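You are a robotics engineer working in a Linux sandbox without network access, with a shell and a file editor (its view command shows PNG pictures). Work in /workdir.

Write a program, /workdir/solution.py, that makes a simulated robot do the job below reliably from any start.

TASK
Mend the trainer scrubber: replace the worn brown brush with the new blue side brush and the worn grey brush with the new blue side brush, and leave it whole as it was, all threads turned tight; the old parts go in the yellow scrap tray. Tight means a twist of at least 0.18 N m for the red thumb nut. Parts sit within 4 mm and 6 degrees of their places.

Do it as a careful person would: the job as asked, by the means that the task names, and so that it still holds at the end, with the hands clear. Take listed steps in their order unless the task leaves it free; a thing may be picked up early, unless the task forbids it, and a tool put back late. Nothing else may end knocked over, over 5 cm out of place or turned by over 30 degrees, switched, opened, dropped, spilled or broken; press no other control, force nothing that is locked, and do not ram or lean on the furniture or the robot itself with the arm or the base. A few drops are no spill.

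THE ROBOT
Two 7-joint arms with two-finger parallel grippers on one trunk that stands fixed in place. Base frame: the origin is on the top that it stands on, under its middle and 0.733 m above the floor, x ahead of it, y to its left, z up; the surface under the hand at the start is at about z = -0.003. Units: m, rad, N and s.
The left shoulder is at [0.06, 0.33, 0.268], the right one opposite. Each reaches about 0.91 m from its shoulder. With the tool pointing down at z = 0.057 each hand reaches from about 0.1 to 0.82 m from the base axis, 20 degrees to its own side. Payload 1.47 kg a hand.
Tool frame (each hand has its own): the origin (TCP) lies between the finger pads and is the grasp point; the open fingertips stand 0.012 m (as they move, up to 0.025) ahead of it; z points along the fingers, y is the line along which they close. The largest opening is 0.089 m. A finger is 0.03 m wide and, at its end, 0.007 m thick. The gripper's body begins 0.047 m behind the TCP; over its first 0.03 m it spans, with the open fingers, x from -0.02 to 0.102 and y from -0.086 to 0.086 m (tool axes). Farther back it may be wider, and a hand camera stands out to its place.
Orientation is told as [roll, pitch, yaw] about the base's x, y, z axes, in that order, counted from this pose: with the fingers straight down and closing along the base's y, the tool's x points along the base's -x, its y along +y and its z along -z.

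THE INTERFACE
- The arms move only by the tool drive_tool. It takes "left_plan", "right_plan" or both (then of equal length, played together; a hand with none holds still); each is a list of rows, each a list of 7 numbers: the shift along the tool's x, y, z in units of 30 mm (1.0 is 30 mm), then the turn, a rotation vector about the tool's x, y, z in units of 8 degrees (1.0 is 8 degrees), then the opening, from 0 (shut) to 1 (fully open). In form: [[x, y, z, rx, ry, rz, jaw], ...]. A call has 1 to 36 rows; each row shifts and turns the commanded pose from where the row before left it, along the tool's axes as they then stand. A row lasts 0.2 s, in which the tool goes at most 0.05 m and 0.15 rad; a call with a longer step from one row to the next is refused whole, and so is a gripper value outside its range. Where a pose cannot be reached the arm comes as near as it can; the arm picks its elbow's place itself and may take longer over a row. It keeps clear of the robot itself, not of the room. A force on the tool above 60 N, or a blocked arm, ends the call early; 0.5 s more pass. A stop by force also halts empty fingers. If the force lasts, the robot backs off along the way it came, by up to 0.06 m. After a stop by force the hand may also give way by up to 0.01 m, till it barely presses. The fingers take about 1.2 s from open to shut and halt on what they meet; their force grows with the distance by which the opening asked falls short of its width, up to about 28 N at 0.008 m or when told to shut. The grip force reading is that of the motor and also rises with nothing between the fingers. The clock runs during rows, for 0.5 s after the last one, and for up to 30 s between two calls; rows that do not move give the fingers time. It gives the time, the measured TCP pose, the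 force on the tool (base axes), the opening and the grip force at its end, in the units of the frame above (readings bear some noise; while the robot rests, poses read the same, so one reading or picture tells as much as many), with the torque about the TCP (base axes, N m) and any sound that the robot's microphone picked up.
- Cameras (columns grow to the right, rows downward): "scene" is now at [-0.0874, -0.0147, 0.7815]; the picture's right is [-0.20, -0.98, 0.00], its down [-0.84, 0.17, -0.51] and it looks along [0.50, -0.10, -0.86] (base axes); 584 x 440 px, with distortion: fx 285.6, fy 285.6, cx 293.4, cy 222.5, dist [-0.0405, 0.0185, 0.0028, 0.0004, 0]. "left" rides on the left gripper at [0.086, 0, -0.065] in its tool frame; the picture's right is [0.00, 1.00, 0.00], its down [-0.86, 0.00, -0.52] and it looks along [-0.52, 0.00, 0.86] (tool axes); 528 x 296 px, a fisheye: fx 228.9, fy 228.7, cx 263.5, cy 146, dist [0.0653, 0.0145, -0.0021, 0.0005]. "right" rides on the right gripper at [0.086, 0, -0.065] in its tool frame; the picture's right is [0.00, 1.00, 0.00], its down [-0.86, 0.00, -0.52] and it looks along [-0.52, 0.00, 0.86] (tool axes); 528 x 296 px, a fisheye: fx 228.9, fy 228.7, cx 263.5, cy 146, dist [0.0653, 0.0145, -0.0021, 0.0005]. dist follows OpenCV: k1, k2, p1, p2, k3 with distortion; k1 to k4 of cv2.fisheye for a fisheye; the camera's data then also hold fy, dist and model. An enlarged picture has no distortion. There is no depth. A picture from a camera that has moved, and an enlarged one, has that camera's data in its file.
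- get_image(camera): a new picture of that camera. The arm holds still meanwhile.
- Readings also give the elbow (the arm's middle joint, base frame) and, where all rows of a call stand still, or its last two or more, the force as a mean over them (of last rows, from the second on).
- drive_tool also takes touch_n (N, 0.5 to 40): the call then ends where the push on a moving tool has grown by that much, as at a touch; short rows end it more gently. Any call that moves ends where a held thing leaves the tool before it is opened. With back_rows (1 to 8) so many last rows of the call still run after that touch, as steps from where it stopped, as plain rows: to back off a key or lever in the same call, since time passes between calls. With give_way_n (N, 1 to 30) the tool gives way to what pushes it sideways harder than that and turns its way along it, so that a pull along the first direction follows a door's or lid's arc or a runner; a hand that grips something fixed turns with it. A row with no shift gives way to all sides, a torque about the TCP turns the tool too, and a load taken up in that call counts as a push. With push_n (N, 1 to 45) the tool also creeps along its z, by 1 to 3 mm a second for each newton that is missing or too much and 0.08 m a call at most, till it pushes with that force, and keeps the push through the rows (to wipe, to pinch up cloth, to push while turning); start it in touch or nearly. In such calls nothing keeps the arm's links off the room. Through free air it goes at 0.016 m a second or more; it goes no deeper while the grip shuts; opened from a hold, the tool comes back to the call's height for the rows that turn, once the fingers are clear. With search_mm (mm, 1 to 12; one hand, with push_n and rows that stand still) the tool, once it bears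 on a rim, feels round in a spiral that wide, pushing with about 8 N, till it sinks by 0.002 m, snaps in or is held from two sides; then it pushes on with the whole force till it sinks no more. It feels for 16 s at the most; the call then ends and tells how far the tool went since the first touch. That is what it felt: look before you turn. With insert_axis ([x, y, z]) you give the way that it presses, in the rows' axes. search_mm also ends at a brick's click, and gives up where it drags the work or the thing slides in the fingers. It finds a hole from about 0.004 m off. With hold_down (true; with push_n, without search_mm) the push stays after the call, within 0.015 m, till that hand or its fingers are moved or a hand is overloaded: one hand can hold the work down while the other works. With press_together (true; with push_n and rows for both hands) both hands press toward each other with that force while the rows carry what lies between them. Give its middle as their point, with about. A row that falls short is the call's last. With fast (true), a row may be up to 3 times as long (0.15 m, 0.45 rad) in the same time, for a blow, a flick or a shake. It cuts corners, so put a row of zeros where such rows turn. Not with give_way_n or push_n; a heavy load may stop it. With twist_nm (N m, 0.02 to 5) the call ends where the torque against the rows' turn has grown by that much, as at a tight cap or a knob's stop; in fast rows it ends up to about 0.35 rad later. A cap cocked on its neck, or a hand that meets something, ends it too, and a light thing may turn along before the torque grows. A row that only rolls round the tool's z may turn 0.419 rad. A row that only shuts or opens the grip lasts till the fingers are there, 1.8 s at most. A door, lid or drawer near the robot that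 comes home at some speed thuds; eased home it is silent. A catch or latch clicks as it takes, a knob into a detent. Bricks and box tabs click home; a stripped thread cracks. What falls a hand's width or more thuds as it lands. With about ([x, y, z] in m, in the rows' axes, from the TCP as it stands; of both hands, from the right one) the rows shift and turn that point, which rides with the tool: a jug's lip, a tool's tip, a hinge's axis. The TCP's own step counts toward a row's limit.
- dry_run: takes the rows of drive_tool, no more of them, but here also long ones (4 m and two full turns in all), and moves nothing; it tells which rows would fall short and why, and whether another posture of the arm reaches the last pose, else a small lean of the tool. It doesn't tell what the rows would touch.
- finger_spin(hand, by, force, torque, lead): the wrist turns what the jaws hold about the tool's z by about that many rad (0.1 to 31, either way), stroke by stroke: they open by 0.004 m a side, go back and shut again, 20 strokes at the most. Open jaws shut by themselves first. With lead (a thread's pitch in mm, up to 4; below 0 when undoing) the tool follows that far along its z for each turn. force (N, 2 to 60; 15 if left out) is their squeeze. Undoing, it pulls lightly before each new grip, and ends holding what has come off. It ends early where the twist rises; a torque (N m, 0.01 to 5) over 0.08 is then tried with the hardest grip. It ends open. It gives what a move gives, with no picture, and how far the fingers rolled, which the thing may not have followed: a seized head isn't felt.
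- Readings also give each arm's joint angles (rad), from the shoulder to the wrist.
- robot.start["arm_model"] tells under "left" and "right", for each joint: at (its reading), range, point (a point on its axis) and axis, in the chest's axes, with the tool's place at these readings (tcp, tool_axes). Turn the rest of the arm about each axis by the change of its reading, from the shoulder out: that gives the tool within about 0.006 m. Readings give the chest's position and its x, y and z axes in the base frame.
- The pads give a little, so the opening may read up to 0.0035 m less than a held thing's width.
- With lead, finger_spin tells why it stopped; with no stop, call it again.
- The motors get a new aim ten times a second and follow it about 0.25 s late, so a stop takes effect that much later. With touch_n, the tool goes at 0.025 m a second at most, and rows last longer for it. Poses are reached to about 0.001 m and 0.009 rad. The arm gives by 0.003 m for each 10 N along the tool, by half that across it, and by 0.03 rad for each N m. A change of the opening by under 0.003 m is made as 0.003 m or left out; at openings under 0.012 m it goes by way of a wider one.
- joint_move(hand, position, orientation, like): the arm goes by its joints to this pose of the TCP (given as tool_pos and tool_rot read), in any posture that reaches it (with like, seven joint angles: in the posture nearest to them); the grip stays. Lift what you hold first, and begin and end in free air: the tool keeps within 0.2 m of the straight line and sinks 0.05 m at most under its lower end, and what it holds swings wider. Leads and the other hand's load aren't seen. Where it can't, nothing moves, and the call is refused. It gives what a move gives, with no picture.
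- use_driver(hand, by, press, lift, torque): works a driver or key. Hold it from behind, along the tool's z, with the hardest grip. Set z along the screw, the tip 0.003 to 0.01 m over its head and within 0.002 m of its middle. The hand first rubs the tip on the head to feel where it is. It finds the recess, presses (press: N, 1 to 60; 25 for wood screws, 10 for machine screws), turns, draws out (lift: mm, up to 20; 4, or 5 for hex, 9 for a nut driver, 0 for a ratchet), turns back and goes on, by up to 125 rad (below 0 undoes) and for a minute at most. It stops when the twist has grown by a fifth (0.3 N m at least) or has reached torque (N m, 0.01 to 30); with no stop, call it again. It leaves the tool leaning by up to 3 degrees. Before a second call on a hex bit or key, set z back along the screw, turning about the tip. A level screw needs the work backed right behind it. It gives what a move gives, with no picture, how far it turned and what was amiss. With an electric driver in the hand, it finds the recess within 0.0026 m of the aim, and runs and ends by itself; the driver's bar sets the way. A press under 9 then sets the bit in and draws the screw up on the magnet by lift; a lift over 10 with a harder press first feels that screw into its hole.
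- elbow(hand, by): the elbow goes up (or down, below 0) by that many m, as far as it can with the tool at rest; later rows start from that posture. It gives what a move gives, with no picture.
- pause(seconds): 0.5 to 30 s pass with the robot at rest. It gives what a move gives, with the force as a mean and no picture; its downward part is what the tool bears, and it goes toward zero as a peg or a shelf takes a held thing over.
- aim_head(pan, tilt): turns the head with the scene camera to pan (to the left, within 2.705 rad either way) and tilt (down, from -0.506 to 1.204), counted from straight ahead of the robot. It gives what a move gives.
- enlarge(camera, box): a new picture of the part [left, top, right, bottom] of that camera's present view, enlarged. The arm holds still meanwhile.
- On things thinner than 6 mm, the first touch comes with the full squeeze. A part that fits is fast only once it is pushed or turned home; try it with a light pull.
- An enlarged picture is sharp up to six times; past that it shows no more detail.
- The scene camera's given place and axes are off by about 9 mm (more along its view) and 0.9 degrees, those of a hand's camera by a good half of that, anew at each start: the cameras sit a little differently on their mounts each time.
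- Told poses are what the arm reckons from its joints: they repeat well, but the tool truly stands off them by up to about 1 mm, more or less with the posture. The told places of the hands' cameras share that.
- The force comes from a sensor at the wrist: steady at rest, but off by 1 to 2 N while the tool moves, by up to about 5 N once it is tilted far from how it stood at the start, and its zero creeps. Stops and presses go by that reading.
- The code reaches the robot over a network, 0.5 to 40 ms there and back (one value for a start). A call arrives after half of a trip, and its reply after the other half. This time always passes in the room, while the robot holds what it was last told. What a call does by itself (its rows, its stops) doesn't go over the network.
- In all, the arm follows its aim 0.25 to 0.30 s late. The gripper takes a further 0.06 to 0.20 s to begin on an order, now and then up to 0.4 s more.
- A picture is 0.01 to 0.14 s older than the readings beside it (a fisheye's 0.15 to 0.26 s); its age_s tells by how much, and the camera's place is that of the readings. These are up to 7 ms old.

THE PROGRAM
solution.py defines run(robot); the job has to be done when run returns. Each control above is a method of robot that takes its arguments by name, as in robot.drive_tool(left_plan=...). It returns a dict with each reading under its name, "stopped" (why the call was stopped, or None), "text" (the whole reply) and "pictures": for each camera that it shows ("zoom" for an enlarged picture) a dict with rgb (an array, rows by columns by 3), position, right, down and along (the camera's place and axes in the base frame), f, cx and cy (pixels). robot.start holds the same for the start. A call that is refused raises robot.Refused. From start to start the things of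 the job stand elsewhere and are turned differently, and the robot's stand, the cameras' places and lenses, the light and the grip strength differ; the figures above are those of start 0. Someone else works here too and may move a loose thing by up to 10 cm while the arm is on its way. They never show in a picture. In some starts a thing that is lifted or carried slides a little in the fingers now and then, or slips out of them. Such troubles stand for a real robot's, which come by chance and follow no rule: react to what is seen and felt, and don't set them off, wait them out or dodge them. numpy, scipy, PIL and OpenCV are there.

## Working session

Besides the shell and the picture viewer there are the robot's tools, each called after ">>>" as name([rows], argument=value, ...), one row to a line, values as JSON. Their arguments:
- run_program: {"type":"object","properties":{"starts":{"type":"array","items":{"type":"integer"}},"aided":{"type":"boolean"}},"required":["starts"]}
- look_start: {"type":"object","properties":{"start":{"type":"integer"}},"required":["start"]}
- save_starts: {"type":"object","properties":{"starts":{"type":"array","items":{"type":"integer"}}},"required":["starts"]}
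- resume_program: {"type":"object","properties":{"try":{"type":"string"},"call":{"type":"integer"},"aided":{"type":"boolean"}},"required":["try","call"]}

Start 0 reads:
clock: 0.0
left_tool_pos: [0.3772, 0.1054, 0.3763]
left_tool_rot: [0.0, 0.0, 0.0]
left_contact_force: [0.0, -0.1, -0.1]
left_ft_torque: [0.02, 0.0, 0.01]
left_gripper_width: 0.0888
left_grip_force: 0.1
left_joint angles: [0.904, -0.3, -0.236, 1.913, -0.068, 1.522, -2.459]
left_elbow: [0.046, 0.3669, 0.563]
right_tool_pos: [0.3339, -0.2045, 0.3944]
right_tool_rot: [-0.002, 0.002, 0.002]
right_contact_force: [0.0, 0.0, -0.2]
right_ft_torque: [0.0, 0.0, 0.0]
right_gripper_width: 0.0888
right_grip_force: 0.1
right_joint angles: [1.18, -0.667, -0.464, 2.061, -0.283, 1.691, -2.372]
right_elbow: [0.0271, -0.472, 0.527]
chest position: [0.0001, -0.0001, 0.2679]
chest axes: [[1.0, 0.0001, 0.0], [-0.0001, 1.0, 0.0], [0.0, 0.0, 1.0]]
head pan, tilt: [-0.199, 1.033]
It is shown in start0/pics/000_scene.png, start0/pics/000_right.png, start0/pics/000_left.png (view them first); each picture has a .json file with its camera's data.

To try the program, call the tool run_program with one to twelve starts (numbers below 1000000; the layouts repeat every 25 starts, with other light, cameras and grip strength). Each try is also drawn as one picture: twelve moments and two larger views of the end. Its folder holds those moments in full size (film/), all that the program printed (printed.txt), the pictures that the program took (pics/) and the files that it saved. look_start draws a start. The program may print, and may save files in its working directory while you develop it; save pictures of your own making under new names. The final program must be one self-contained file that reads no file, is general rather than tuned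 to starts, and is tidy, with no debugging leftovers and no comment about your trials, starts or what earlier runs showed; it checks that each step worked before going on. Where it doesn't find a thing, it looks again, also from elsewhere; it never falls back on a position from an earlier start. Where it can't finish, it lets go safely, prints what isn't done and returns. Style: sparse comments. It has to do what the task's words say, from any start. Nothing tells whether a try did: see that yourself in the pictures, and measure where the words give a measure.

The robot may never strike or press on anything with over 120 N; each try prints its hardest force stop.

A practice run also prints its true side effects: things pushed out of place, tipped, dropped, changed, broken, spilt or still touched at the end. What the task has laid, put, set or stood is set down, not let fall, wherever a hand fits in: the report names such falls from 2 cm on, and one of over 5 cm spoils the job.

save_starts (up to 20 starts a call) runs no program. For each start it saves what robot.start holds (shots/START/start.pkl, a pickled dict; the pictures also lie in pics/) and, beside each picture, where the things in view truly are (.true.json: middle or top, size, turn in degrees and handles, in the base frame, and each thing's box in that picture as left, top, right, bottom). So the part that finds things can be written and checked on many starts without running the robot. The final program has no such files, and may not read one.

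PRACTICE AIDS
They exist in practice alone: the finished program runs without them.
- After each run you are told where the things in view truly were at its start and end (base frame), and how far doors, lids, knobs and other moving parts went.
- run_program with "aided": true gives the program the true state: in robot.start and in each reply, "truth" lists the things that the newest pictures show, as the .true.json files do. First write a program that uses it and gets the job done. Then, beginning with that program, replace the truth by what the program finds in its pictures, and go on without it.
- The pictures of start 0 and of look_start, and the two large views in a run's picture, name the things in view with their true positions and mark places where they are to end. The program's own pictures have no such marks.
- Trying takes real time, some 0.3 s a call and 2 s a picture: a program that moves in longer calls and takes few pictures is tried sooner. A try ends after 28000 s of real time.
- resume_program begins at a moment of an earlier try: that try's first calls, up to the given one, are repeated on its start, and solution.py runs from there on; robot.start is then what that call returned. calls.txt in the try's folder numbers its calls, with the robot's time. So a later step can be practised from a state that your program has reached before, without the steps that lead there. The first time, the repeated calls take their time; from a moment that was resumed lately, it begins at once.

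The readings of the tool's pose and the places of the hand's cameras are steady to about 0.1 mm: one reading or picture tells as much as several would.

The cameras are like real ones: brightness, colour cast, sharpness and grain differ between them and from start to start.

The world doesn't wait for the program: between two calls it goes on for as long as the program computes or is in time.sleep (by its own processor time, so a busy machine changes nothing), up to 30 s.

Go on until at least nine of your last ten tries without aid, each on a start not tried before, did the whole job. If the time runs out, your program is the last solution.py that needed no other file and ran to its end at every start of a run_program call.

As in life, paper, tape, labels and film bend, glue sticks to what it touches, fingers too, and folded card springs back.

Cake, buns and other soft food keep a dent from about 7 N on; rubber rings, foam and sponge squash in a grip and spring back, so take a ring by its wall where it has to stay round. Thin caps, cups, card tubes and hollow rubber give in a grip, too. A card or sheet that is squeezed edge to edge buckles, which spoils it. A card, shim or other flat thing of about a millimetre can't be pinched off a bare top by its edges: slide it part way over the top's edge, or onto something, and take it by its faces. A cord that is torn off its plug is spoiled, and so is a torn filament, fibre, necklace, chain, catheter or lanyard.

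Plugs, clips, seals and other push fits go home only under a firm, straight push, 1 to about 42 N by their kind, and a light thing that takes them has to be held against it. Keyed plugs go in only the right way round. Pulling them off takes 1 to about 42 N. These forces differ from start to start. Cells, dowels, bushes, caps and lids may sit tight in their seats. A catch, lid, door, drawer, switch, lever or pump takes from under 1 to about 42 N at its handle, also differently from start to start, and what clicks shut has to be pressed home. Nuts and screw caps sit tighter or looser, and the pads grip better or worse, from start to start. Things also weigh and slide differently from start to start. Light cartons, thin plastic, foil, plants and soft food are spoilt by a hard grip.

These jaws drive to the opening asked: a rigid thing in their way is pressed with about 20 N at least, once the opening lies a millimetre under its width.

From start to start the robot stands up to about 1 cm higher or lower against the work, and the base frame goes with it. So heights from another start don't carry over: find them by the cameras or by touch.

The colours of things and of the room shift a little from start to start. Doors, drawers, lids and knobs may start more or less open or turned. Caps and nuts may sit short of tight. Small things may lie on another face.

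```bash
cd /workdir && ls -laR . | head -50 && cat start0/pics/*.json
```

```text
.:
total 16
drwxr-xr-x  4 agent agent 4096 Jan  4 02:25 .
drwxr-xr-x 22 root  root  4096 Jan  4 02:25 ..
drwxr-xr-x  2 agent agent 4096 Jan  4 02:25 pics
drwxr-xr-x  3 agent agent 4096 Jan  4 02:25 start0

./pics:
total 8
drwxr-xr-x 2 agent agent 4096 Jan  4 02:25 .
drwxr-xr-x 4 agent agent 4096 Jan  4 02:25 ..

./start0:
total 12
drwxr-xr-x 3 agent agent 4096 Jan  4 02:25 .
drwxr-xr-x 4 agent agent 4096 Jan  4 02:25 ..
drwxr-xr-x 2 agent agent 4096 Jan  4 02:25 pics

./start0/pics:
total 808
drwxr-xr-x 2 agent agent   4096 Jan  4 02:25 .
drwxr-xr-x 3 agent agent   4096 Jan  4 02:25 ..
-rw-r--r-- 1 agent agent    271 Jan  1  1970 000_left.json
-rw-r--r-- 1 agent agent 213840 Jan  1  1970 000_left.png
-rw-r--r-- 1 agent agent    271 Jan  1  1970 000_right.json
-rw-r--r-- 1 agent agent 204603 Jan  1  1970 000_right.png
-rw-r--r-- 1 agent agent    277 Jan  1  1970 000_scene.json
-rw-r--r-- 1 agent agent 384633 Jan  1  1970 000_scene.png
{"position": [0.2911, 0.1055, 0.4406], "right": [-0.0011, 1.0, 0.0011], "down": [0.8565, 0.0004, 0.5161], "along": [0.5161, 0.0016, -0.8565], "f": 228.9, "cx": 263.5, "cy": 146.0, "fy": 228.7, "dist": [0.0653, 0.0145, -0.0021, 0.0005], "model": "fisheye", "age_s": 0.222}{"position": [0.2469, -0.2045, 0.4593], "right": [-0.0014, 1.0, -0.0006], "down": [0.8572, 0.0015, 0.515], "along": [0.515, 0.0003, -0.8572], "f": 228.9, "cx": 263.5, "cy": 146.0, "fy": 228.7, "dist": [0.0653, 0.0145, -0.0021, 0.0005], "model": "fisheye", "age_s": 0.225}{"position": [-0.0874, -0.0147, 0.7815], "right": [-0.1976, -0.9803, 0.0], "down": [-0.8421, 0.1697, -0.512], "along": [0.5019, -0.1012, -0.859], "f": 285.6, "cx": 293.4, "cy": 222.5, "fy": 285.6, "dist": [-0.0405, 0.0185, 0.0028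, 0.0004, 0], "model": "radial", "age_s": 0.078}
```

View /workdir/start0/pics/000_scene.png

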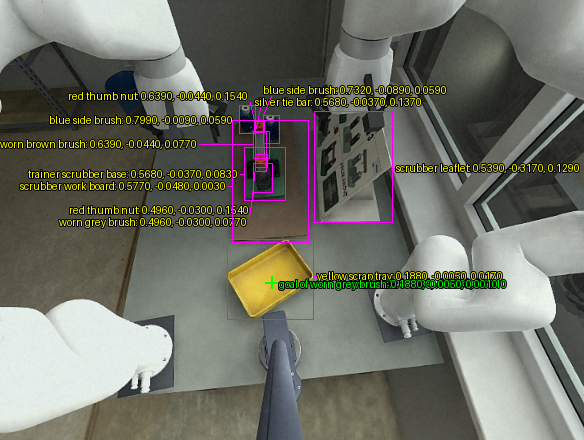

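View /workdir/start0/pics/000_right.png

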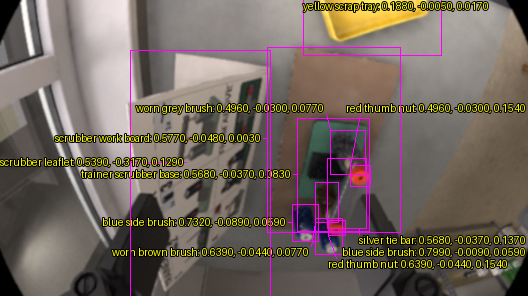

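View /workdir/start0/pics/000_left.png

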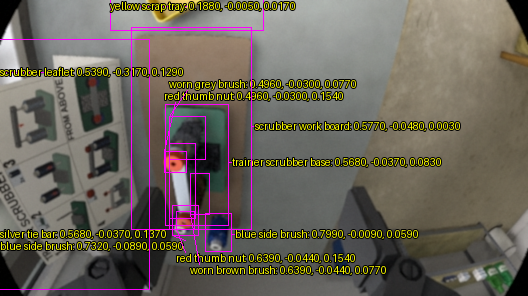

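>>> save_starts(starts=[0,1,2,3,4,5,6,7,8,9,10,11,12])

```text
shots/0: start.pkl, pics/000_scene.true.json, pics/000_right.true.json, pics/000_left.true.json
shots/1: start.pkl, pics/000_scene.true.json, pics/000_right.true.json, pics/000_left.true.json
shots/2: start.pkl, pics/000_scene.true.json, pics/000_right.true.json, pics/000_left.true.json
shots/3: start.pkl, pics/000_scene.true.json, pics/000_right.true.json, pics/000_left.true.json
shots/4: start.pkl, pics/000_scene.true.json, pics/000_right.true.json, pics/000_left.true.json
shots/5: start.pkl, pics/000_scene.true.json, pics/000_right.true.json, pics/000_left.true.json
shots/6: start.pkl, pics/000_scene.true.json, pics/000_right.true.json, pics/000_left.true.json
shots/7: start.pkl, pics/000_scene.true.json, pics/000_right.true.json, pics/000_left.true.json
shots/8: start.pkl, pics/000_scene.true.json, pics/000_right.true.json, pics/000_left.true.json
shots/9: start.pkl, pics/000_scene.true.json, pics/000_right.true.json, pics/000_left.true.json
shots/10: start.pkl, pics/000_scene.true.json, pics/000_right.true.json, pics/000_left.true.json
shots/11: start.pkl, pics/000_scene.true.json, pics/000_right.true.json, pics/000_left.true.json
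shots/12: start.pkl, pics/000_scene.true.json, pics/000_right.true.json, pics/000_left.true.json
```

>>> look_start(start=1)

```text
clock: 0.0
left_tool_pos: [0.3545, 0.1672, 0.4321]
left_tool_rot: [0.002, 0.0, 0.0]
left_contact_force: [0.0, 0.0, 0.0]
left_ft_torque: [0.0, 0.0, 0.0]
left_gripper_width: 0.0887
left_grip_force: 0.2
left_joint angles: [0.988, -0.445, -0.333, 1.848, -0.143, 1.716, -2.477]
left_elbow: [0.0299, 0.4072, 0.5539]
right_tool_pos: [0.3562, -0.1614, 0.4164]
right_tool_rot: [0.0, 0.001, 0.002]
right_contact_force: [0.0, 0.0, 0.1]
right_ft_torque: [0.0, 0.0, 0.0]
right_gripper_width: 0.0887
right_grip_force: 0.0
right_joint angles: [1.108, -0.466, -0.414, 1.895, -0.182, 1.679, -2.428]
right_elbow: [0.0389, -0.4189, 0.5508]
chest position: [0.0001, -0.0001, 0.2679]
chest axes: [[1.0, -0.0001, 0.0], [0.0001, 1.0, 0.0], [0.0, 0.0, 1.0]]
head pan, tilt: [-0.03, 1.035]
pictures: runs/002_start1/pics/000_scene.png, runs/002_start1/pics/000_right.png, runs/002_start1/pics/000_left.png
```

```bash
cd /workdir && cat shots/0/pics/000_scene.true.json; echo; python3 -c "
import pickle
d=pickle.load(open('shots/0/start.pkl','rb'))
for k,v in d.items():
    if k=='pictures':
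        for c,p in v.items(): print(c,{a:(b if a!='rgb' else b.shape) for a,b in p.items()})
    else: print(k,repr(v))
"; nproc; free -g; python3 -c "import cv2,scipy,numpy;print(cv2.__version__,scipy.__version__,numpy.__version__)"; pip list 2>/dev/null
```

```text
{"time_s": 0.0, "things": [{"name": "trainer scrubber base", "centre": [0.568, -0.037, 0.083], "size": [0.22, 0.13, 0.149], "yaw": 175.0, "tilt": 0, "foot_top_z": [0.009, 0.158], "box": [244, 147, 285, 200]}, {"name": "silver tie bar", "centre": [0.568, -0.037, 0.137], "size": [0.184, 0.026, 0.015], "yaw": 175.0, "tilt": 0, "foot_top_z": [0.13, 0.145], "box": [255, 131, 266, 171]}, {"name": "blue side brush", "centre": [0.799, -0.009, 0.059], "size": [0.056, 0.056, 0.101], "yaw": -159.0, "tilt": 0, "foot_top_z": [0.009, 0.11], "box": [239, 105, 255, 133]}, {"name": "blue side brush", "centre": [0.732, -0.089, 0.059], "size": [0.056, 0.056, 0.101], "yaw": 157.0, "tilt": 0, "foot_top_z": [0.009, 0.11], "box": [263, 115, 279, 143]}, {"name": "red thumb nut", "centre": [0.639, -0.044, 0.154], "size": [0.032, 0.032, 0.017], "yaw": -49.0, "tilt": 0, "foot_top_z": [0.145, 0.162], "box": [254, 121, 264, 132]}, {"name": "red thumb nut", "centre": [0.496, -0.03, 0.154], "size": [0.032, 0.032, 0.017], "yaw": 137.0, "tilt": 0, "foot_top_z": [0.146, 0.163], "box": [255, 154, 267, 167]}, {"name": "worn brown brush", "centre": [0.639, -0.044, 0.077], "size": [0.05, 0.05, 0.101], "yaw": 175.0, "tilt": 0, "foot_top_z": [0.027, 0.128], "box": [253, 131, 269, 158]}, {"name": "worn grey brush", "centre": [0.496, -0.03, 0.077], "size": [0.05, 0.05, 0.101], "yaw": 175.0, "tilt": 0, "foot_top_z": [0.027, 0.128], "box": [253, 163, 272, 192]}, {"name": "scrap tray", "top": [0.188, -0.005, 0.001], "size": [0.134, 0.194], "yaw": -157.0},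 {"name": "scrubber leaflet", "centre": [0.539, -0.317, 0.129], "size": [0.42, 0.193, 0.265], "yaw": 170.0, "tilt": 0, "foot_top_z": [-0.003, 0.262], "box": [314, 111, 392, 222]}, {"name": "yellow scrap tray", "centre": [0.188, -0.005, 0.017], "size": [0.14, 0.2, 0.04], "yaw": -157.0, "tilt": 0, "foot_top_z": [-0.003, 0.037], "box": [227, 239, 313, 319]}, {"name": "scrubber work board", "centre": [0.577, -0.048, 0.003], "size": [0.52, 0.23, 0.012], "yaw": 175.0, "tilt": 0, "foot_top_z": [-0.003, 0.009], "box": [232, 120, 308, 242]}]}
stopped None
text 'clock: 0.0\nleft_tool_pos: [0.3772, 0.1054, 0.3763]\nleft_tool_rot: [0.0, 0.0, 0.0]\nleft_contact_force: [0.0, -0.1, -0.1]\nleft_ft_torque: [0.02, 0.0, 0.01]\nleft_gripper_width: 0.0888\nleft_grip_force: 0.1\nleft_joint angles: [0.904, -0.3, -0.236, 1.913, -0.068, 1.522, -2.459]\nleft_elbow: [0.046, 0.3669, 0.563]\nright_tool_pos: [0.3339, -0.2045, 0.3944]\nright_tool_rot: [-0.002, 0.002, 0.002]\nright_contact_force: [0.0, 0.0, -0.2]\nright_ft_torque: [0.0, 0.0, 0.0]\nright_gripper_width: 0.0888\nright_grip_force: 0.1\nright_joint angles: [1.18, -0.667, -0.464, 2.061, -0.283, 1.691, -2.372]\nright_elbow: [0.0271, -0.472, 0.527]\nchest position: [0.0001, -0.0001, 0.2679]\nchest axes: [[1.0, 0.0001, 0.0], [-0.0001, 1.0, 0.0], [0.0, 0.0, 1.0]]\nhead pan, tilt: [-0.199, 1.033]'
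clock 0.0
left_tool_pos [0.3772, 0.1054, 0.3763]
left_tool_rot [0.0, 0.0, 0.0]
left_contact_force [0.0, -0.1, -0.1]
left_ft_torque [0.02, 0.0, 0.01]
left_gripper_width 0.0888
left_grip_force 0.1
left_joint angles [0.904, -0.3, -0.236, 1.913, -0.068, 1.522, -2.459]
left_elbow [0.046, 0.3669, 0.563]
right_tool_pos [0.3339, -0.2045, 0.3944]
right_tool_rot [-0.002, 0.002, 0.002]
right_contact_force [0.0, 0.0, -0.2]
right_ft_torque [0.0, 0.0, 0.0]
right_gripper_width 0.0888
right_grip_force 0.1
right_joint angles [1.18, -0.667, -0.464, 2.061, -0.283, 1.691, -2.372]
right_elbow [0.0271, -0.472, 0.527]
chest position [0.0001, -0.0001, 0.2679]
chest axes [[1.0, 0.0001, 0.0], [-0.0001, 1.0, 0.0], [0.0, 0.0, 1.0]]
head pan, tilt [-0.199, 1.033]
scene {'position': array([-0.0874, -0.0147,  0.7815]), 'right': array([-0.1976, -0.9803,  0.    ]), 'down': array([-0.8421,  0.1697, -0.512 ]), 'along': array([ 0.5019, -0.1012, -0.859 ]), 'f': 285.6, 'cx': 293.4, 'cy': 222.5, 'fy': 285.6, 'dist': array([-0.0405,  0.0185,  0.0028,  0.0004,  0.    ]), 'model': 'radial', 'age_s': 0.078, 'rgb': (440, 584, 3)}
right {'position': array([ 0.2469, -0.2045,  0.4593]), 'right': array([-1.4e-03,  1.0e+00, -6.0e-04]), 'down': array([0.8572, 0.0015, 0.515 ]), 'along': array([ 5.150e-01,  3.000e-04, -8.572e-01]), 'f': 228.9, 'cx': 263.5, 'cy': 146.0, 'fy': 228.7, 'dist': array([ 0.0653,  0.0145, -0.0021,  0.0005]), 'model': 'fisheye', 'age_s': 0.225, 'rgb': (296, 528, 3)}
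left {'position': array([0.2911, 0.1055, 0.4406]), 'right': array([-0.0011,  1.    ,  0.0011]), 'down': array([8.565e-01, 4.000e-04, 5.161e-01]), 'along': array([ 0.5161,  0.0016, -0.8565]), 'f': 228.9, 'cx': 263.5, 'cy': 146.0, 'fy': 228.7, 'dist': array([ 0.0653,  0.0145, -0.0021,  0.0005]), 'model': 'fisheye', 'age_s': 0.222, 'rgb': (296, 528, 3)}
arm_model {'left': {'at': [0.90356, -0.2995, -0.23527, 1.91253, -0.06877, 1.52105, -2.45917], 'range': [[-3.05433, 3.05433], [-2.02458, 2.05949], [-3.05433, 3.05433], [-0.05236, 3.15905], [-3.05433, 3.05433], [-1.65806, 3.10669], [-3.05433, 3.05433]], 'point': [[0.06, 0.33, 0.0], [0.06, 0.33, 0.0], [0.0065, 0.3979, 0.28], [0.0463, 0.3672, 0.2951], [0.3183, 0.1533, 0.3552], [0.3183, 0.1533, 0.3552], [0.3773, 0.1054, 0.2582]], 'axis': [[0.0, 0.0, -1.0], [0.7855, 0.6189, 0.0], [0.1826, -0.2318, -0.9555], [0.626, 0.7768, -0.0688], [-0.7755, 0.6293, 0.0499], [0.6301, 0.7765, -0.0001], [0.0002, 0.0, 1.0]], 'slides': [False, False, False, False, False, False, False], 'tcp': [0.3772, 0.1055, 0.1084], 'tool_axes': [[-1.0, -0.0007, 0.0002], [-0.0007, 1.0, 0.0], [-0.0002, 0.0, -1.0]]}, 'right': {'at': [1.17984, -0.66637, -0.46461, 2.06141, -0.28292, 1.69053, -2.37243], 'range': [[-3.05433, 3.05433], [-2.02458, 2.05949], [-3.05433, 3.05433], [-0.05236, 3.15905], [-3.05433, 3.05433], [-1.65806, 3.10669], [-3.05433, 3.05433]], 'point': [[0.06, -0.33, 0.0], [0.06, -0.33, 0.0], [-0.009, -0.4974, 0.2304], [0.0268, -0.4723, 0.2594], [0.2797, -0.2569, 0.3734], [0.2797, -0.2569, 0.3734], [0.334, -0.2042, 0.2762]], 'axis': [[0.0, 0.0, 1.0], [-0.9245, 0.3811, 0.0], [-0.2356, -0.5715, 0.7861], [-0.6923, 0.6663, 0.2769], [0.7126, 0.6917, 0.117], [-0.6965, 0.7176, -0.0003], [-0.0016, -0.0019, -1.0]], 'slides': [False, False, False, False, False, False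, False], 'tcp': [0.3338, -0.2045, 0.1264], 'tool_axes': [[-1.0, -0.0013, 0.0016], [-0.0013, 1.0, -0.0019], [-0.0016, -0.0019, -1.0]]}}
2
               total        used        free      shared  buff/cache   available
Mem:               3           0           3           0           0           3
Swap:              0           0           0
4.12.0 1.16.1 2.3.5
```

View /workdir/runs/002_start1/pics/000_scene.png

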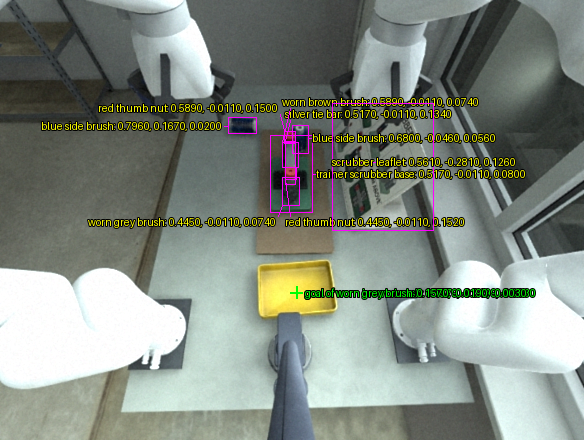

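>>> save_starts(starts=[13,14,15,16,17,18,19,20,21,22,23,24])

```text
shots/13: start.pkl, pics/000_scene.true.json, pics/000_right.true.json, pics/000_left.true.json
shots/14: start.pkl, pics/000_scene.true.json, pics/000_right.true.json, pics/000_left.true.json
shots/15: start.pkl, pics/000_scene.true.json, pics/000_right.true.json, pics/000_left.true.json
shots/16: start.pkl, pics/000_scene.true.json, pics/000_right.true.json, pics/000_left.true.json
shots/17: start.pkl, pics/000_scene.true.json, pics/000_right.true.json, pics/000_left.true.json
shots/18: start.pkl, pics/000_scene.true.json, pics/000_right.true.json, pics/000_left.true.json
shots/19: start.pkl, pics/000_scene.true.json, pics/000_right.true.json, pics/000_left.true.json
shots/20: start.pkl, pics/000_scene.true.json, pics/000_right.true.json, pics/000_left.true.json
shots/21: start.pkl, pics/000_scene.true.json, pics/000_right.true.json, pics/000_left.true.json
shots/22: start.pkl, pics/000_scene.true.json, pics/000_right.true.json, pics/000_left.true.json
start 23: the simulator could not run this start; take another
shots/24: start.pkl, pics/000_scene.true.json, pics/000_right.true.json, pics/000_left.true.json
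```

```bash
cd /workdir && cat > tab.py <<'E'
import json,glob,os
for s in range(25):
    if not os.path.exists(f'shots/{s}/pics'): continue
    th={}
    for c in ['scene','left','right']:
        for t in json.load(open(f'shots/{s}/pics/000_{c}.true.json'))['things']:
            th[(t['name'],tuple(t.get('centre',t.get('top'))))]=t
    print('---',s)
    for (n,c),t in sorted(th.items()):
        if n=='scrap tray': continue
        print('  ',n.ljust(24),c,t['size'],t['yaw'],t.get('tilt'),t.get('foot_top_z'))
E
python3 tab.py
```

```text
--- 0
   blue side brush          (0.732, -0.089, 0.059) [0.056, 0.056, 0.101] 157.0 0 [0.009, 0.11]
   blue side brush          (0.799, -0.009, 0.059) [0.056, 0.056, 0.101] -159.0 0 [0.009, 0.11]
   red thumb nut            (0.496, -0.03, 0.154) [0.032, 0.032, 0.017] 137.0 0 [0.146, 0.163]
   red thumb nut            (0.639, -0.044, 0.154) [0.032, 0.032, 0.017] -49.0 0 [0.145, 0.162]
   scrubber leaflet         (0.539, -0.317, 0.129) [0.42, 0.193, 0.265] 170.0 0 [-0.003, 0.262]
   scrubber work board      (0.577, -0.048, 0.003) [0.52, 0.23, 0.012] 175.0 0 [-0.003, 0.009]
   silver tie bar           (0.568, -0.037, 0.137) [0.184, 0.026, 0.015] 175.0 0 [0.13, 0.145]
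   trainer scrubber base    (0.568, -0.037, 0.083) [0.22, 0.13, 0.149] 175.0 0 [0.009, 0.158]
   worn brown brush         (0.639, -0.044, 0.077) [0.05, 0.05, 0.101] 175.0 0 [0.027, 0.128]
   worn grey brush          (0.496, -0.03, 0.077) [0.05, 0.05, 0.101] 175.0 0 [0.027, 0.128]
   yellow scrap tray        (0.188, -0.005, 0.017) [0.14, 0.2, 0.04] -157.0 0 [-0.003, 0.037]
--- 1
   blue side brush          (0.68, -0.046, 0.056) [0.056, 0.056, 0.101] 118.0 0 [0.005, 0.106]
   blue side brush          (0.796, 0.167, 0.02) [0.056, 0.056, 0.101] -6.0 90 [-0.014, 0.054]
   red thumb nut            (0.445, -0.011, 0.152) [0.032, 0.032, 0.017] 131.0 0 [0.143, 0.16]
   red thumb nut            (0.589, -0.011, 0.15) [0.032, 0.032, 0.017] 5.0 0 [0.142, 0.159]
   scrubber leaflet         (0.561, -0.281, 0.126) [0.42, 0.193, 0.265] -178.0 0 [-0.007, 0.258]
   silver tie bar           (0.517, -0.011, 0.134) [0.184, 0.026, 0.015] 180.0 0 [0.126, 0.141]
   trainer scrubber base    (0.517, -0.011, 0.08) [0.22, 0.13, 0.149] 180.0 0 [0.005, 0.154]
   worn brown brush         (0.589, -0.011, 0.074) [0.05, 0.05, 0.101] 180.0 0 [0.023, 0.124]
   worn grey brush          (0.445, -0.011, 0.074) [0.05, 0.05, 0.101] 180.0 0 [0.023, 0.124]
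--- 2
   blue side brush          (0.225, -0.047, 0.054) [0.056, 0.056, 0.101] 11.0 0 [0.004, 0.105]
   blue side brush          (0.315, -0.133, 0.044) [0.056, 0.056, 0.101] 80.0 5 [-0.01, 0.097]
   red thumb nut            (0.402, -0.001, 0.148) [0.032, 0.032, 0.017] -3.0 0 [0.14, 0.157]
   red thumb nut            (0.546, -0.009, 0.149) [0.032, 0.032, 0.017] -74.0 0 [0.141, 0.158]
   scrubber leaflet         (0.582, 0.273, 0.124) [0.42, 0.193, 0.265] -3.0 0 [-0.008, 0.257]
   silver tie bar           (0.474, -0.005, 0.132) [0.184, 0.026, 0.015] -3.0 0 [0.125, 0.14]
   trainer scrubber base    (0.474, -0.005, 0.078) [0.22, 0.13, 0.149] -3.0 0 [0.004, 0.153]
   worn brown brush         (0.402, -0.001, 0.072) [0.05, 0.05, 0.101] -3.0 0 [0.022, 0.123]
   worn grey brush          (0.546, -0.009, 0.072) [0.05, 0.05, 0.101] -3.0 0 [0.022, 0.123]
--- 3
   blue side brush          (0.708, -0.049, 0.054) [0.056, 0.056, 0.101] 173.0 0 [0.003, 0.104]
   blue side brush          (0.722, 0.042, 0.042) [0.056, 0.056, 0.101] -32.0 0 [-0.009, 0.092]
   red thumb nut            (0.438, -0.062, 0.148) [0.032, 0.032, 0.017] 173.0 0 [0.139, 0.156]
   red thumb nut            (0.58, -0.079, 0.148) [0.032, 0.032, 0.017] 14.0 0 [0.14, 0.157]
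   scrubber leaflet         (0.491, -0.343, 0.124) [0.42, 0.193, 0.265] 170.0 0 [-0.009, 0.257]
   scrubber work board      (0.518, -0.081, -0.003) [0.52, 0.23, 0.012] 173.0 0 [-0.009, 0.003]
   silver tie bar           (0.509, -0.07, 0.132) [0.184, 0.026, 0.015] 173.0 0 [0.124, 0.139]
   trainer scrubber base    (0.509, -0.07, 0.078) [0.22, 0.13, 0.149] 173.0 0 [0.003, 0.152]
   worn brown brush         (0.58, -0.079, 0.072) [0.05, 0.05, 0.101] 173.0 0 [0.021, 0.122]
   worn grey brush          (0.438, -0.062, 0.072) [0.05, 0.05, 0.101] 173.0 0 [0.021, 0.122]
--- 4
   blue side brush          (0.287, -0.056, 0.061) [0.056, 0.056, 0.101] 89.0 0 [0.01, 0.111]
   blue side brush          (0.346, -0.123, 0.025) [0.056, 0.056, 0.101] 179.0 90 [-0.014, 0.065]
   red thumb nut            (0.428, 0.062, 0.156) [0.032, 0.032, 0.017] -8.0 0 [0.147, 0.164]
   red thumb nut            (0.571, 0.078, 0.155) [0.032, 0.032, 0.017] -166.0 0 [0.147, 0.164]
   scrubber leaflet         (0.392, 0.33, 0.131) [0.42, 0.193, 0.265] 13.0 0 [-0.002, 0.264]
   scrubber work board      (0.488, 0.079, 0.004) [0.52, 0.23, 0.012] 7.0 0 [-0.002, 0.01]
   silver tie bar           (0.499, 0.07, 0.139) [0.184, 0.026, 0.015] 7.0 0 [0.131, 0.146]
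   trainer scrubber base    (0.499, 0.07, 0.085) [0.22, 0.13, 0.149] 7.0 0 [0.01, 0.159]
   worn brown brush         (0.428, 0.062, 0.079) [0.05, 0.05, 0.101] 7.0 0 [0.028, 0.129]
   worn grey brush          (0.571, 0.078, 0.079) [0.05, 0.05, 0.101] 7.0 0 [0.028, 0.129]
--- 5
   blue side brush          (-0.019, -0.18, 0.024) [0.056, 0.056, 0.101] -34.0 90 [-0.01, 0.059]
   blue side brush          (0.411, -0.259, 0.06) [0.056, 0.056, 0.101] 160.0 0 [0.009, 0.11]
   red thumb nut            (0.226, -0.137, 0.156) [0.032, 0.032, 0.017] -84.0 0 [0.148, 0.165]
   red thumb nut            (0.337, -0.229, 0.154) [0.032, 0.032, 0.017] -40.0 0 [0.145, 0.162]
   scrubber leaflet         (0.533, -0.031, 0.13) [0.42, 0.193, 0.265] -39.0 0 [-0.003, 0.263]
   scrubber work board      (0.28, -0.169, 0.003) [0.52, 0.23, 0.012] -40.0 0 [-0.003, 0.009]
   silver tie bar           (0.281, -0.183, 0.138) [0.184, 0.026, 0.015] -40.0 0 [0.13, 0.145]
   trainer scrubber base    (0.281, -0.183, 0.084) [0.22, 0.13, 0.149] -40.0 0 [0.009, 0.158]
   worn brown brush         (0.226, -0.137, 0.078) [0.05, 0.05, 0.101] -40.0 0 [0.027, 0.128]
   worn grey brush          (0.337, -0.229, 0.078) [0.05, 0.05, 0.101] -40.0 0 [0.027, 0.128]
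--- 6
   blue side brush          (0.703, -0.138, 0.057) [0.056, 0.056, 0.101] 174.0 0 [0.006, 0.107]
   blue side brush          (0.73, 0.015, 0.057) [0.056, 0.056, 0.101] 48.0 0 [0.006, 0.107]
   red thumb nut            (0.443, -0.056, 0.152) [0.032, 0.032, 0.017] -151.0 0 [0.144, 0.161]
   red thumb nut            (0.587, -0.071, 0.152) [0.032, 0.032, 0.017] 48.0 0 [0.143, 0.16]
   scrubber leaflet         (0.471, -0.333, 0.127) [0.42, 0.193, 0.265] 176.0 0 [-0.006, 0.26]
   scrubber work board      (0.524, -0.075, 0.0) [0.52, 0.23, 0.012] 174.0 0 [-0.006, 0.006]
   silver tie bar           (0.515, -0.064, 0.135) [0.184, 0.026, 0.015] 174.0 0 [0.127, 0.142]
   trainer scrubber base    (0.515, -0.064, 0.081) [0.22, 0.13, 0.149] 174.0 0 [0.006, 0.155]
   worn brown brush         (0.587, -0.071, 0.075) [0.05, 0.05, 0.101] 174.0 0 [0.024, 0.125]
   worn grey brush          (0.443, -0.056, 0.075) [0.05, 0.05, 0.101] 174.0 0 [0.024, 0.125]
   yellow scrap tray        (0.161, -0.055, 0.014) [0.14, 0.2, 0.04] 179.0 0 [-0.006, 0.034]
--- 7
   blue side brush          (0.173, -0.076, 0.053) [0.056, 0.056, 0.101] 63.0 0 [0.002, 0.103]
   blue side brush          (0.199, 0.095, 0.053) [0.056, 0.056, 0.101] 38.0 0 [0.002, 0.103]
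   red thumb nut            (0.335, 0.033, 0.147) [0.032, 0.032, 0.017] 3.0 0 [0.138, 0.155]
   red thumb nut            (0.479, 0.039, 0.147) [0.032, 0.032, 0.017] 3.0 0 [0.138, 0.155]
   scrubber leaflet         (0.407, 0.313, 0.123) [0.42, 0.193, 0.265] 1.0 0 [-0.01, 0.256]
   silver tie bar           (0.407, 0.036, 0.131) [0.184, 0.026, 0.015] 3.0 0 [0.123, 0.138]
   trainer scrubber base    (0.407, 0.036, 0.077) [0.22, 0.13, 0.149] 3.0 0 [0.002, 0.151]
   worn brown brush         (0.335, 0.033, 0.071) [0.05, 0.05, 0.101] 3.0 0 [0.02, 0.121]
   worn grey brush          (0.479, 0.039, 0.071) [0.05, 0.05, 0.101] 3.0 0 [0.02, 0.121]
--- 8
   blue side brush          (0.075, -0.09, 0.058) [0.056, 0.056, 0.101] -124.0 0 [0.007, 0.108]
   blue side brush          (0.158, -0.127, 0.058) [0.056, 0.056, 0.101] 165.0 0 [0.007, 0.108]
   red thumb nut            (0.247, -0.145, 0.153) [0.032, 0.032, 0.017] -68.0 0 [0.144, 0.161]
   red thumb nut            (0.358, -0.237, 0.152) [0.032, 0.032, 0.017] -40.0 0 [0.143, 0.16]
   scrubber leaflet         (0.545, -0.01, 0.128) [0.42, 0.193, 0.265] -37.0 0 [-0.005, 0.26]
   scrubber work board      (0.301, -0.177, 0.001) [0.52, 0.23, 0.012] -40.0 0 [-0.005, 0.007]
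   silver tie bar           (0.303, -0.191, 0.136) [0.184, 0.026, 0.015] -40.0 0 [0.128, 0.143]
   trainer scrubber base    (0.303, -0.191, 0.082) [0.22, 0.13, 0.149] -40.0 0 [0.007, 0.156]
   worn brown brush         (0.247, -0.145, 0.076) [0.05, 0.05, 0.101] -40.0 0 [0.025, 0.126]
   worn grey brush          (0.358, -0.237, 0.076) [0.05, 0.05, 0.101] -40.0 0 [0.025, 0.126]
--- 9
   blue side brush          (0.676, -0.029, 0.054) [0.056, 0.056, 0.101] 156.0 0 [0.004, 0.105]
   blue side brush          (0.743, 0.083, 0.054) [0.056, 0.056, 0.101] 69.0 0 [0.004, 0.105]
   red thumb nut            (0.423, -0.009, 0.15) [0.032, 0.032, 0.017] -49.0 0 [0.142, 0.159]
   red thumb nut            (0.567, -0.012, 0.148) [0.032, 0.032, 0.017] 179.0 0 [0.14, 0.157]
   silver tie bar           (0.495, -0.01, 0.132) [0.184, 0.026, 0.015] 179.0 0 [0.125, 0.14]
   trainer scrubber base    (0.495, -0.01, 0.078) [0.22, 0.13, 0.149] 179.0 0 [0.004, 0.153]
   worn brown brush         (0.567, -0.012, 0.072) [0.05, 0.05, 0.101] 179.0 0 [0.022, 0.123]
   worn grey brush          (0.423, -0.009, 0.072) [0.05, 0.05, 0.101] 179.0 0 [0.022, 0.123]
--- 10
   blue side brush          (0.208, -0.094, 0.059) [0.056, 0.056, 0.101] -8.0 0 [0.008, 0.109]
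   blue side brush          (0.265, 0.016, 0.059) [0.056, 0.056, 0.101] -109.0 0 [0.008, 0.109]
   red thumb nut            (0.342, 0.019, 0.154) [0.032, 0.032, 0.017] 67.0 0 [0.146, 0.163]
   red thumb nut            (0.485, 0.034, 0.154) [0.032, 0.032, 0.017] -163.0 0 [0.145, 0.162]
   scrubber work board      (0.403, 0.035, 0.002) [0.52, 0.23, 0.012] 6.0 0 [-0.004, 0.008]
   silver tie bar           (0.414, 0.026, 0.137) [0.184, 0.026, 0.015] 6.0 0 [0.129, 0.144]
   trainer scrubber base    (0.414, 0.026, 0.083) [0.22, 0.13, 0.149] 6.0 0 [0.008, 0.157]
   worn brown brush         (0.342, 0.019, 0.077) [0.05, 0.05, 0.101] 6.0 0 [0.026, 0.127]
   worn grey brush          (0.485, 0.034, 0.077) [0.05, 0.05, 0.101] 6.0 0 [0.026, 0.127]
--- 11
   blue side brush          (0.29, -0.121, 0.056) [0.056, 0.056, 0.101] -18.0 0 [0.005, 0.106]
   blue side brush          (0.31, 0.034, 0.056) [0.056, 0.056, 0.101] -6.0 0 [0.005, 0.106]
   red thumb nut            (0.426, -0.034, 0.151) [0.032, 0.032, 0.017] 35.0 0 [0.143, 0.16]
   red thumb nut            (0.569, -0.05, 0.151) [0.032, 0.032, 0.017] 25.0 0 [0.143, 0.16]
   silver tie bar           (0.498, -0.042, 0.134) [0.184, 0.026, 0.015] -6.0 0 [0.126, 0.141]
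   trainer scrubber base    (0.498, -0.042, 0.08) [0.22, 0.13, 0.149] -6.0 0 [0.005, 0.154]
   worn brown brush         (0.426, -0.034, 0.074) [0.05, 0.05, 0.101] -6.0 0 [0.023, 0.124]
   worn grey brush          (0.569, -0.05, 0.074) [0.05, 0.05, 0.101] -6.0 0 [0.023, 0.124]
--- 12
   blue side brush          (0.234, 0.35, 0.053) [0.056, 0.056, 0.101] -89.0 0 [0.003, 0.104]
   blue side brush          (0.369, 0.37, 0.053) [0.056, 0.056, 0.101] -14.0 0 [0.003, 0.104]
   red thumb nut            (0.281, 0.228, 0.147) [0.032, 0.032, 0.017] -89.0 0 [0.139, 0.156]
   red thumb nut            (0.283, 0.084, 0.147) [0.032, 0.032, 0.017] -89.0 0 [0.139, 0.156]
   scrubber leaflet         (0.562, 0.065, 0.123) [0.42, 0.193, 0.265] -86.0 0 [-0.009, 0.256]
   silver tie bar           (0.282, 0.156, 0.131) [0.184, 0.026, 0.015] -89.0 0 [0.124, 0.139]
   trainer scrubber base    (0.282, 0.156, 0.077) [0.22, 0.13, 0.149] -89.0 0 [0.003, 0.152]
   worn brown brush         (0.281, 0.228, 0.071) [0.05, 0.05, 0.101] -89.0 0 [0.021, 0.122]
   worn grey brush          (0.283, 0.084, 0.071) [0.05, 0.05, 0.101] -89.0 0 [0.021, 0.122]
--- 13
   blue side brush          (0.291, -0.039, 0.061) [0.056, 0.056, 0.101] -87.0 0 [0.011, 0.112]
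   blue side brush          (0.342, 0.048, 0.061) [0.056, 0.056, 0.101] -102.0 0 [0.011, 0.112]
   red thumb nut            (0.427, 0.061, 0.155) [0.032, 0.032, 0.017] 7.0 0 [0.147, 0.164]
   red thumb nut            (0.57, 0.078, 0.155) [0.032, 0.032, 0.017] 7.0 0 [0.147, 0.164]
   scrubber leaflet         (0.446, 0.37, 0.131) [0.42, 0.193, 0.265] 7.0 0 [-0.001, 0.264]
   scrubber work board      (0.487, 0.078, 0.005) [0.52, 0.23, 0.012] 7.0 0 [-0.001, 0.011]
   silver tie bar           (0.498, 0.069, 0.139) [0.184, 0.026, 0.015] 7.0 0 [0.132, 0.147]
   trainer scrubber base    (0.498, 0.069, 0.085) [0.22, 0.13, 0.149] 7.0 0 [0.011, 0.16]
   worn brown brush         (0.427, 0.061, 0.079) [0.05, 0.05, 0.101] 7.0 0 [0.029, 0.13]
   worn grey brush          (0.57, 0.078, 0.079) [0.05, 0.05, 0.101] 7.0 0 [0.029, 0.13]
--- 14
   blue side brush          (0.695, 0.047, 0.054) [0.056, 0.056, 0.101] -180.0 0 [0.004, 0.105]
   blue side brush          (0.751, 0.151, 0.02) [0.056, 0.056, 0.101] -171.0 90 [-0.019, 0.058]
   red thumb nut            (0.477, -0.026, 0.149) [0.032, 0.032, 0.017] -57.0 0 [0.14, 0.157]
   scrubber leaflet         (0.707, -0.121, 0.131) [0.42, 0.193, 0.265] -99.0 130 [-0.028, 0.29]
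   silver tie bar           (0.549, -0.031, 0.132) [0.184, 0.026, 0.015] 176.0 0 [0.125, 0.14]
   trainer scrubber base    (0.549, -0.031, 0.078) [0.22, 0.13, 0.149] 176.0 0 [0.004, 0.153]
   worn brown brush         (0.621, -0.036, 0.072) [0.05, 0.05, 0.101] 176.0 0 [0.022, 0.123]
   worn grey brush          (0.476, -0.026, 0.072) [0.05, 0.05, 0.101] 33.0 0 [0.022, 0.123]
--- 15
   blue side brush          (0.229, -0.068, 0.057) [0.056, 0.056, 0.101] 112.0 0 [0.006, 0.107]
   blue side brush          (0.268, 0.035, 0.057) [0.056, 0.056, 0.101] -75.0 0 [0.006, 0.107]
   red thumb nut            (0.394, 0.037, 0.151) [0.032, 0.032, 0.017] 5.0 0 [0.142, 0.159]
   red thumb nut            (0.538, 0.048, 0.153) [0.032, 0.032, 0.017] -118.0 0 [0.144, 0.161]
   scrubber leaflet         (0.491, 0.491, 0.119) [0.42, 0.193, 0.265] -1.0 76 [-0.006, 0.244]
   scrubber work board      (0.455, 0.051, 0.0) [0.52, 0.23, 0.012] 5.0 0 [-0.006, 0.006]
   silver tie bar           (0.466, 0.042, 0.135) [0.184, 0.026, 0.015] 5.0 0 [0.127, 0.142]
   trainer scrubber base    (0.466, 0.042, 0.081) [0.22, 0.13, 0.149] 5.0 0 [0.006, 0.155]
   worn brown brush         (0.394, 0.037, 0.075) [0.05, 0.05, 0.101] 5.0 0 [0.024, 0.125]
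   worn grey brush          (0.538, 0.048, 0.075) [0.05, 0.05, 0.101] 5.0 0 [0.024, 0.125]
--- 16
   blue side brush          (0.278, -0.128, 0.05) [0.056, 0.056, 0.101] -127.0 0 [0.0, 0.101]
   blue side brush          (0.319, 0.034, 0.062) [0.056, 0.056, 0.101] -173.0 0 [0.012, 0.113]
   red thumb nut            (0.415, 0.013, 0.159) [0.032, 0.032, 0.017] -49.0 0 [0.15, 0.167]
   red thumb nut            (0.559, 0.016, 0.157) [0.032, 0.032, 0.017] 153.0 0 [0.148, 0.165]
   scrubber leaflet         (0.534, 0.305, 0.133) [0.42, 0.193, 0.265] 0.0 0 [0.0, 0.265]
   silver tie bar           (0.487, 0.014, 0.14) [0.184, 0.026, 0.015] 1.0 0 [0.133, 0.148]
   trainer scrubber base    (0.487, 0.014, 0.086) [0.22, 0.13, 0.149] 1.0 0 [0.012, 0.161]
   worn brown brush         (0.415, 0.013, 0.08) [0.05, 0.05, 0.101] 1.0 0 [0.03, 0.131]
   worn grey brush          (0.559, 0.016, 0.08) [0.05, 0.05, 0.101] 1.0 0 [0.03, 0.131]
--- 17
   blue side brush          (0.101, -0.037, 0.054) [0.056, 0.056, 0.101] -165.0 0 [0.003, 0.104]
   blue side brush          (0.177, 0.013, 0.054) [0.056, 0.056, 0.101] -116.0 0 [0.003, 0.104]
   red thumb nut            (0.257, -0.108, 0.149) [0.032, 0.032, 0.017] 43.0 0 [0.141, 0.158]
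   red thumb nut            (0.367, -0.201, 0.149) [0.032, 0.032, 0.017] -117.0 0 [0.14, 0.157]
   scrubber leaflet         (0.523, 0.038, 0.124) [0.42, 0.193, 0.265] -39.0 0 [-0.009, 0.257]
   scrubber work board      (0.31, -0.141, -0.003) [0.52, 0.23, 0.012] -40.0 0 [-0.009, 0.003]
   silver tie bar           (0.312, -0.155, 0.132) [0.184, 0.026, 0.015] -40.0 0 [0.124, 0.139]
   trainer scrubber base    (0.312, -0.155, 0.078) [0.22, 0.13, 0.149] -40.0 0 [0.003, 0.152]
   worn brown brush         (0.257, -0.108, 0.072) [0.05, 0.05, 0.101] -40.0 0 [0.021, 0.122]
   worn grey brush          (0.367, -0.201, 0.072) [0.05, 0.05, 0.101] -40.0 0 [0.021, 0.122]
   yellow scrap tray        (0.625, -0.372, 0.011) [0.14, 0.2, 0.04] -13.0 0 [-0.009, 0.031]
--- 18
   blue side brush          (0.249, -0.122, 0.041) [0.056, 0.056, 0.101] 116.0 0 [-0.009, 0.092]
   blue side brush          (0.468, -0.076, 0.053) [0.056, 0.056, 0.101] -72.0 0 [0.003, 0.104]
   red thumb nut            (0.393, 0.018, 0.147) [0.032, 0.032, 0.017] 0.0 0 [0.138, 0.155]
   red thumb nut            (0.537, 0.018, 0.149) [0.032, 0.032, 0.017] -72.0 0 [0.141, 0.158]
   scrubber leaflet         (0.55, 0.295, 0.123) [0.42, 0.193, 0.265] -5.0 0 [-0.009, 0.256]
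   scrubber work board      (0.455, 0.028, -0.003) [0.52, 0.23, 0.012] 0.0 0 [-0.009, 0.003]
   silver tie bar           (0.465, 0.018, 0.131) [0.184, 0.026, 0.015] 0.0 0 [0.124, 0.139]
   trainer scrubber base    (0.465, 0.018, 0.077) [0.22, 0.13, 0.149] 0.0 0 [0.003, 0.152]
   worn brown brush         (0.393, 0.018, 0.071) [0.05, 0.05, 0.101] 0.0 0 [0.021, 0.122]
   worn grey brush          (0.537, 0.018, 0.071) [0.05, 0.05, 0.101] 0.0 0 [0.021, 0.122]
--- 19
   blue side brush          (0.288, 0.376, 0.062) [0.056, 0.056, 0.101] -173.0 0 [0.012, 0.113]
   blue side brush          (0.419, 0.356, 0.062) [0.056, 0.056, 0.101] -20.0 0 [0.012, 0.113]
   red thumb nut            (0.348, 0.075, 0.158) [0.032, 0.032, 0.017] -102.0 0 [0.149, 0.166]
   red thumb nut            (0.352, 0.219, 0.156) [0.032, 0.032, 0.017] -92.0 0 [0.148, 0.165]
   scrubber leaflet         (0.625, 0.187, 0.132) [0.42, 0.193, 0.265] -89.0 0 [0.0, 0.265]
   scrubber work board      (0.36, 0.157, 0.006) [0.52, 0.23, 0.012] -92.0 0 [0.0, 0.012]
   silver tie bar           (0.35, 0.147, 0.14) [0.184, 0.026, 0.015] -92.0 0 [0.133, 0.148]
   trainer scrubber base    (0.35, 0.147, 0.086) [0.22, 0.13, 0.149] -92.0 0 [0.012, 0.161]
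   worn brown brush         (0.352, 0.219, 0.08) [0.05, 0.05, 0.101] -92.0 0 [0.03, 0.131]
   worn grey brush          (0.348, 0.075, 0.08) [0.05, 0.05, 0.101] -92.0 0 [0.03, 0.131]
--- 20
   blue side brush          (0.187, 0.101, 0.054) [0.056, 0.056, 0.101] 107.0 0 [0.004, 0.105]
   blue side brush          (0.193, -0.04, 0.054) [0.056, 0.056, 0.101] 89.0 0 [0.004, 0.105]
   red thumb nut            (0.331, 0.031, 0.149) [0.032, 0.032, 0.017] -108.0 0 [0.141, 0.158]
   red thumb nut            (0.475, 0.039, 0.148) [0.032, 0.032, 0.017] 3.0 0 [0.14, 0.157]
   scrubber work board      (0.392, 0.045, -0.002) [0.52, 0.23, 0.012] 3.0 0 [-0.008, 0.004]
   silver tie bar           (0.403, 0.035, 0.132) [0.184, 0.026, 0.015] 3.0 0 [0.125, 0.14]
   trainer scrubber base    (0.403, 0.035, 0.078) [0.22, 0.13, 0.149] 3.0 0 [0.004, 0.153]
   worn brown brush         (0.331, 0.031, 0.072) [0.05, 0.05, 0.101] 3.0 0 [0.022, 0.123]
   worn grey brush          (0.475, 0.039, 0.072) [0.05, 0.05, 0.101] 3.0 0 [0.022, 0.123]
--- 21
   blue side brush          (0.243, -0.095, 0.057) [0.056, 0.056, 0.101] 52.0 0 [0.007, 0.108]
   blue side brush          (0.351, -0.198, 0.022) [0.056, 0.056, 0.101] -2.0 90 [-0.013, 0.056]
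   red thumb nut            (0.399, -0.024, 0.152) [0.032, 0.032, 0.017] 22.0 0 [0.144, 0.161]
   red thumb nut            (0.543, -0.039, 0.151) [0.032, 0.032, 0.017] -6.0 0 [0.143, 0.16]
   scrubber leaflet         (0.605, 0.238, 0.127) [0.42, 0.193, 0.265] -6.0 0 [-0.005, 0.26]
   scrubber work board      (0.462, -0.021, 0.001) [0.52, 0.23, 0.012] -6.0 0 [-0.005, 0.007]
   silver tie bar           (0.471, -0.031, 0.135) [0.184, 0.026, 0.015] -6.0 0 [0.128, 0.143]
   trainer scrubber base    (0.471, -0.031, 0.081) [0.22, 0.13, 0.149] -6.0 0 [0.007, 0.156]
   worn brown brush         (0.399, -0.024, 0.075) [0.05, 0.05, 0.101] -6.0 0 [0.025, 0.126]
   worn grey brush          (0.543, -0.039, 0.075) [0.05, 0.05, 0.101] -6.0 0 [0.025, 0.126]
--- 22
   blue side brush          (0.336, 0.371, 0.056) [0.056, 0.056, 0.101] 81.0 0 [0.005, 0.106]
   blue side brush          (0.398, 0.276, 0.056) [0.056, 0.056, 0.101] -78.0 0 [0.005, 0.106]
   red thumb nut            (0.349, 0.05, 0.15) [0.032, 0.032, 0.017] -95.0 0 [0.141, 0.158]
   red thumb nut            (0.362, 0.193, 0.15) [0.032, 0.032, 0.017] -95.0 0 [0.141, 0.158]
   silver tie bar           (0.356, 0.121, 0.134) [0.184, 0.026, 0.015] -95.0 0 [0.126, 0.141]
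   trainer scrubber base    (0.356, 0.121, 0.08) [0.22, 0.13, 0.149] -95.0 0 [0.005, 0.154]
   worn brown brush         (0.362, 0.193, 0.074) [0.05, 0.05, 0.101] -95.0 0 [0.023, 0.124]
   worn grey brush          (0.349, 0.05, 0.074) [0.05, 0.05, 0.101] -95.0 0 [0.023, 0.124]
--- 24
   blue side brush          (0.229, -0.05, 0.06) [0.056, 0.056, 0.101] 23.0 0 [0.01, 0.111]
   blue side brush          (0.288, -0.154, 0.048) [0.056, 0.056, 0.101] 40.0 0 [-0.002, 0.099]
   red thumb nut            (0.405, -0.021, 0.154) [0.032, 0.032, 0.017] 93.0 0 [0.146, 0.163]
   red thumb nut            (0.548, -0.033, 0.154) [0.032, 0.032, 0.017] -5.0 0 [0.146, 0.163]
   scrubber leaflet         (0.542, 0.275, 0.13) [0.42, 0.193, 0.265] -5.0 0 [-0.002, 0.263]
   scrubber work board      (0.467, -0.016, 0.004) [0.52, 0.23, 0.012] -5.0 0 [-0.002, 0.01]
   silver tie bar           (0.476, -0.027, 0.138) [0.184, 0.026, 0.015] -5.0 0 [0.131, 0.146]
   trainer scrubber base    (0.476, -0.027, 0.084) [0.22, 0.13, 0.149] -5.0 0 [0.01, 0.159]
   worn brown brush         (0.405, -0.021, 0.078) [0.05, 0.05, 0.101] -5.0 0 [0.028, 0.129]
   worn grey brush          (0.548, -0.033, 0.078) [0.05, 0.05, 0.101] -5.0 0 [0.028, 0.129]
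```

```bash
cd /workdir && python3 -c "
import pickle,os,cv2,numpy as np
ims=[]
for s in range(25):
    if not os.path.exists(f'shots/{s}/start.pkl'): continue
    d=pickle.load(open(f'shots/{s}/start.pkl','rb'))
    im=d['pictures']['scene']['rgb'][60:340,120:460,::-1].copy()
    cv2.putText(im,str(s),(5,20),0,0.7,(0,0,255),2)
    ims.append(im)
for k in range(2):
    a=ims[12*k:12*k+12]
    cv2.imwrite(f'pics/all{k}.png',cv2.resize(np.vstack([np.hstack(a[4*i:4*i+4]) for i in range(3)]),None,fx=1.3,fy=1.3,interpolation=cv2.INTER_CUBIC))
"
```

```text
(no output)
```

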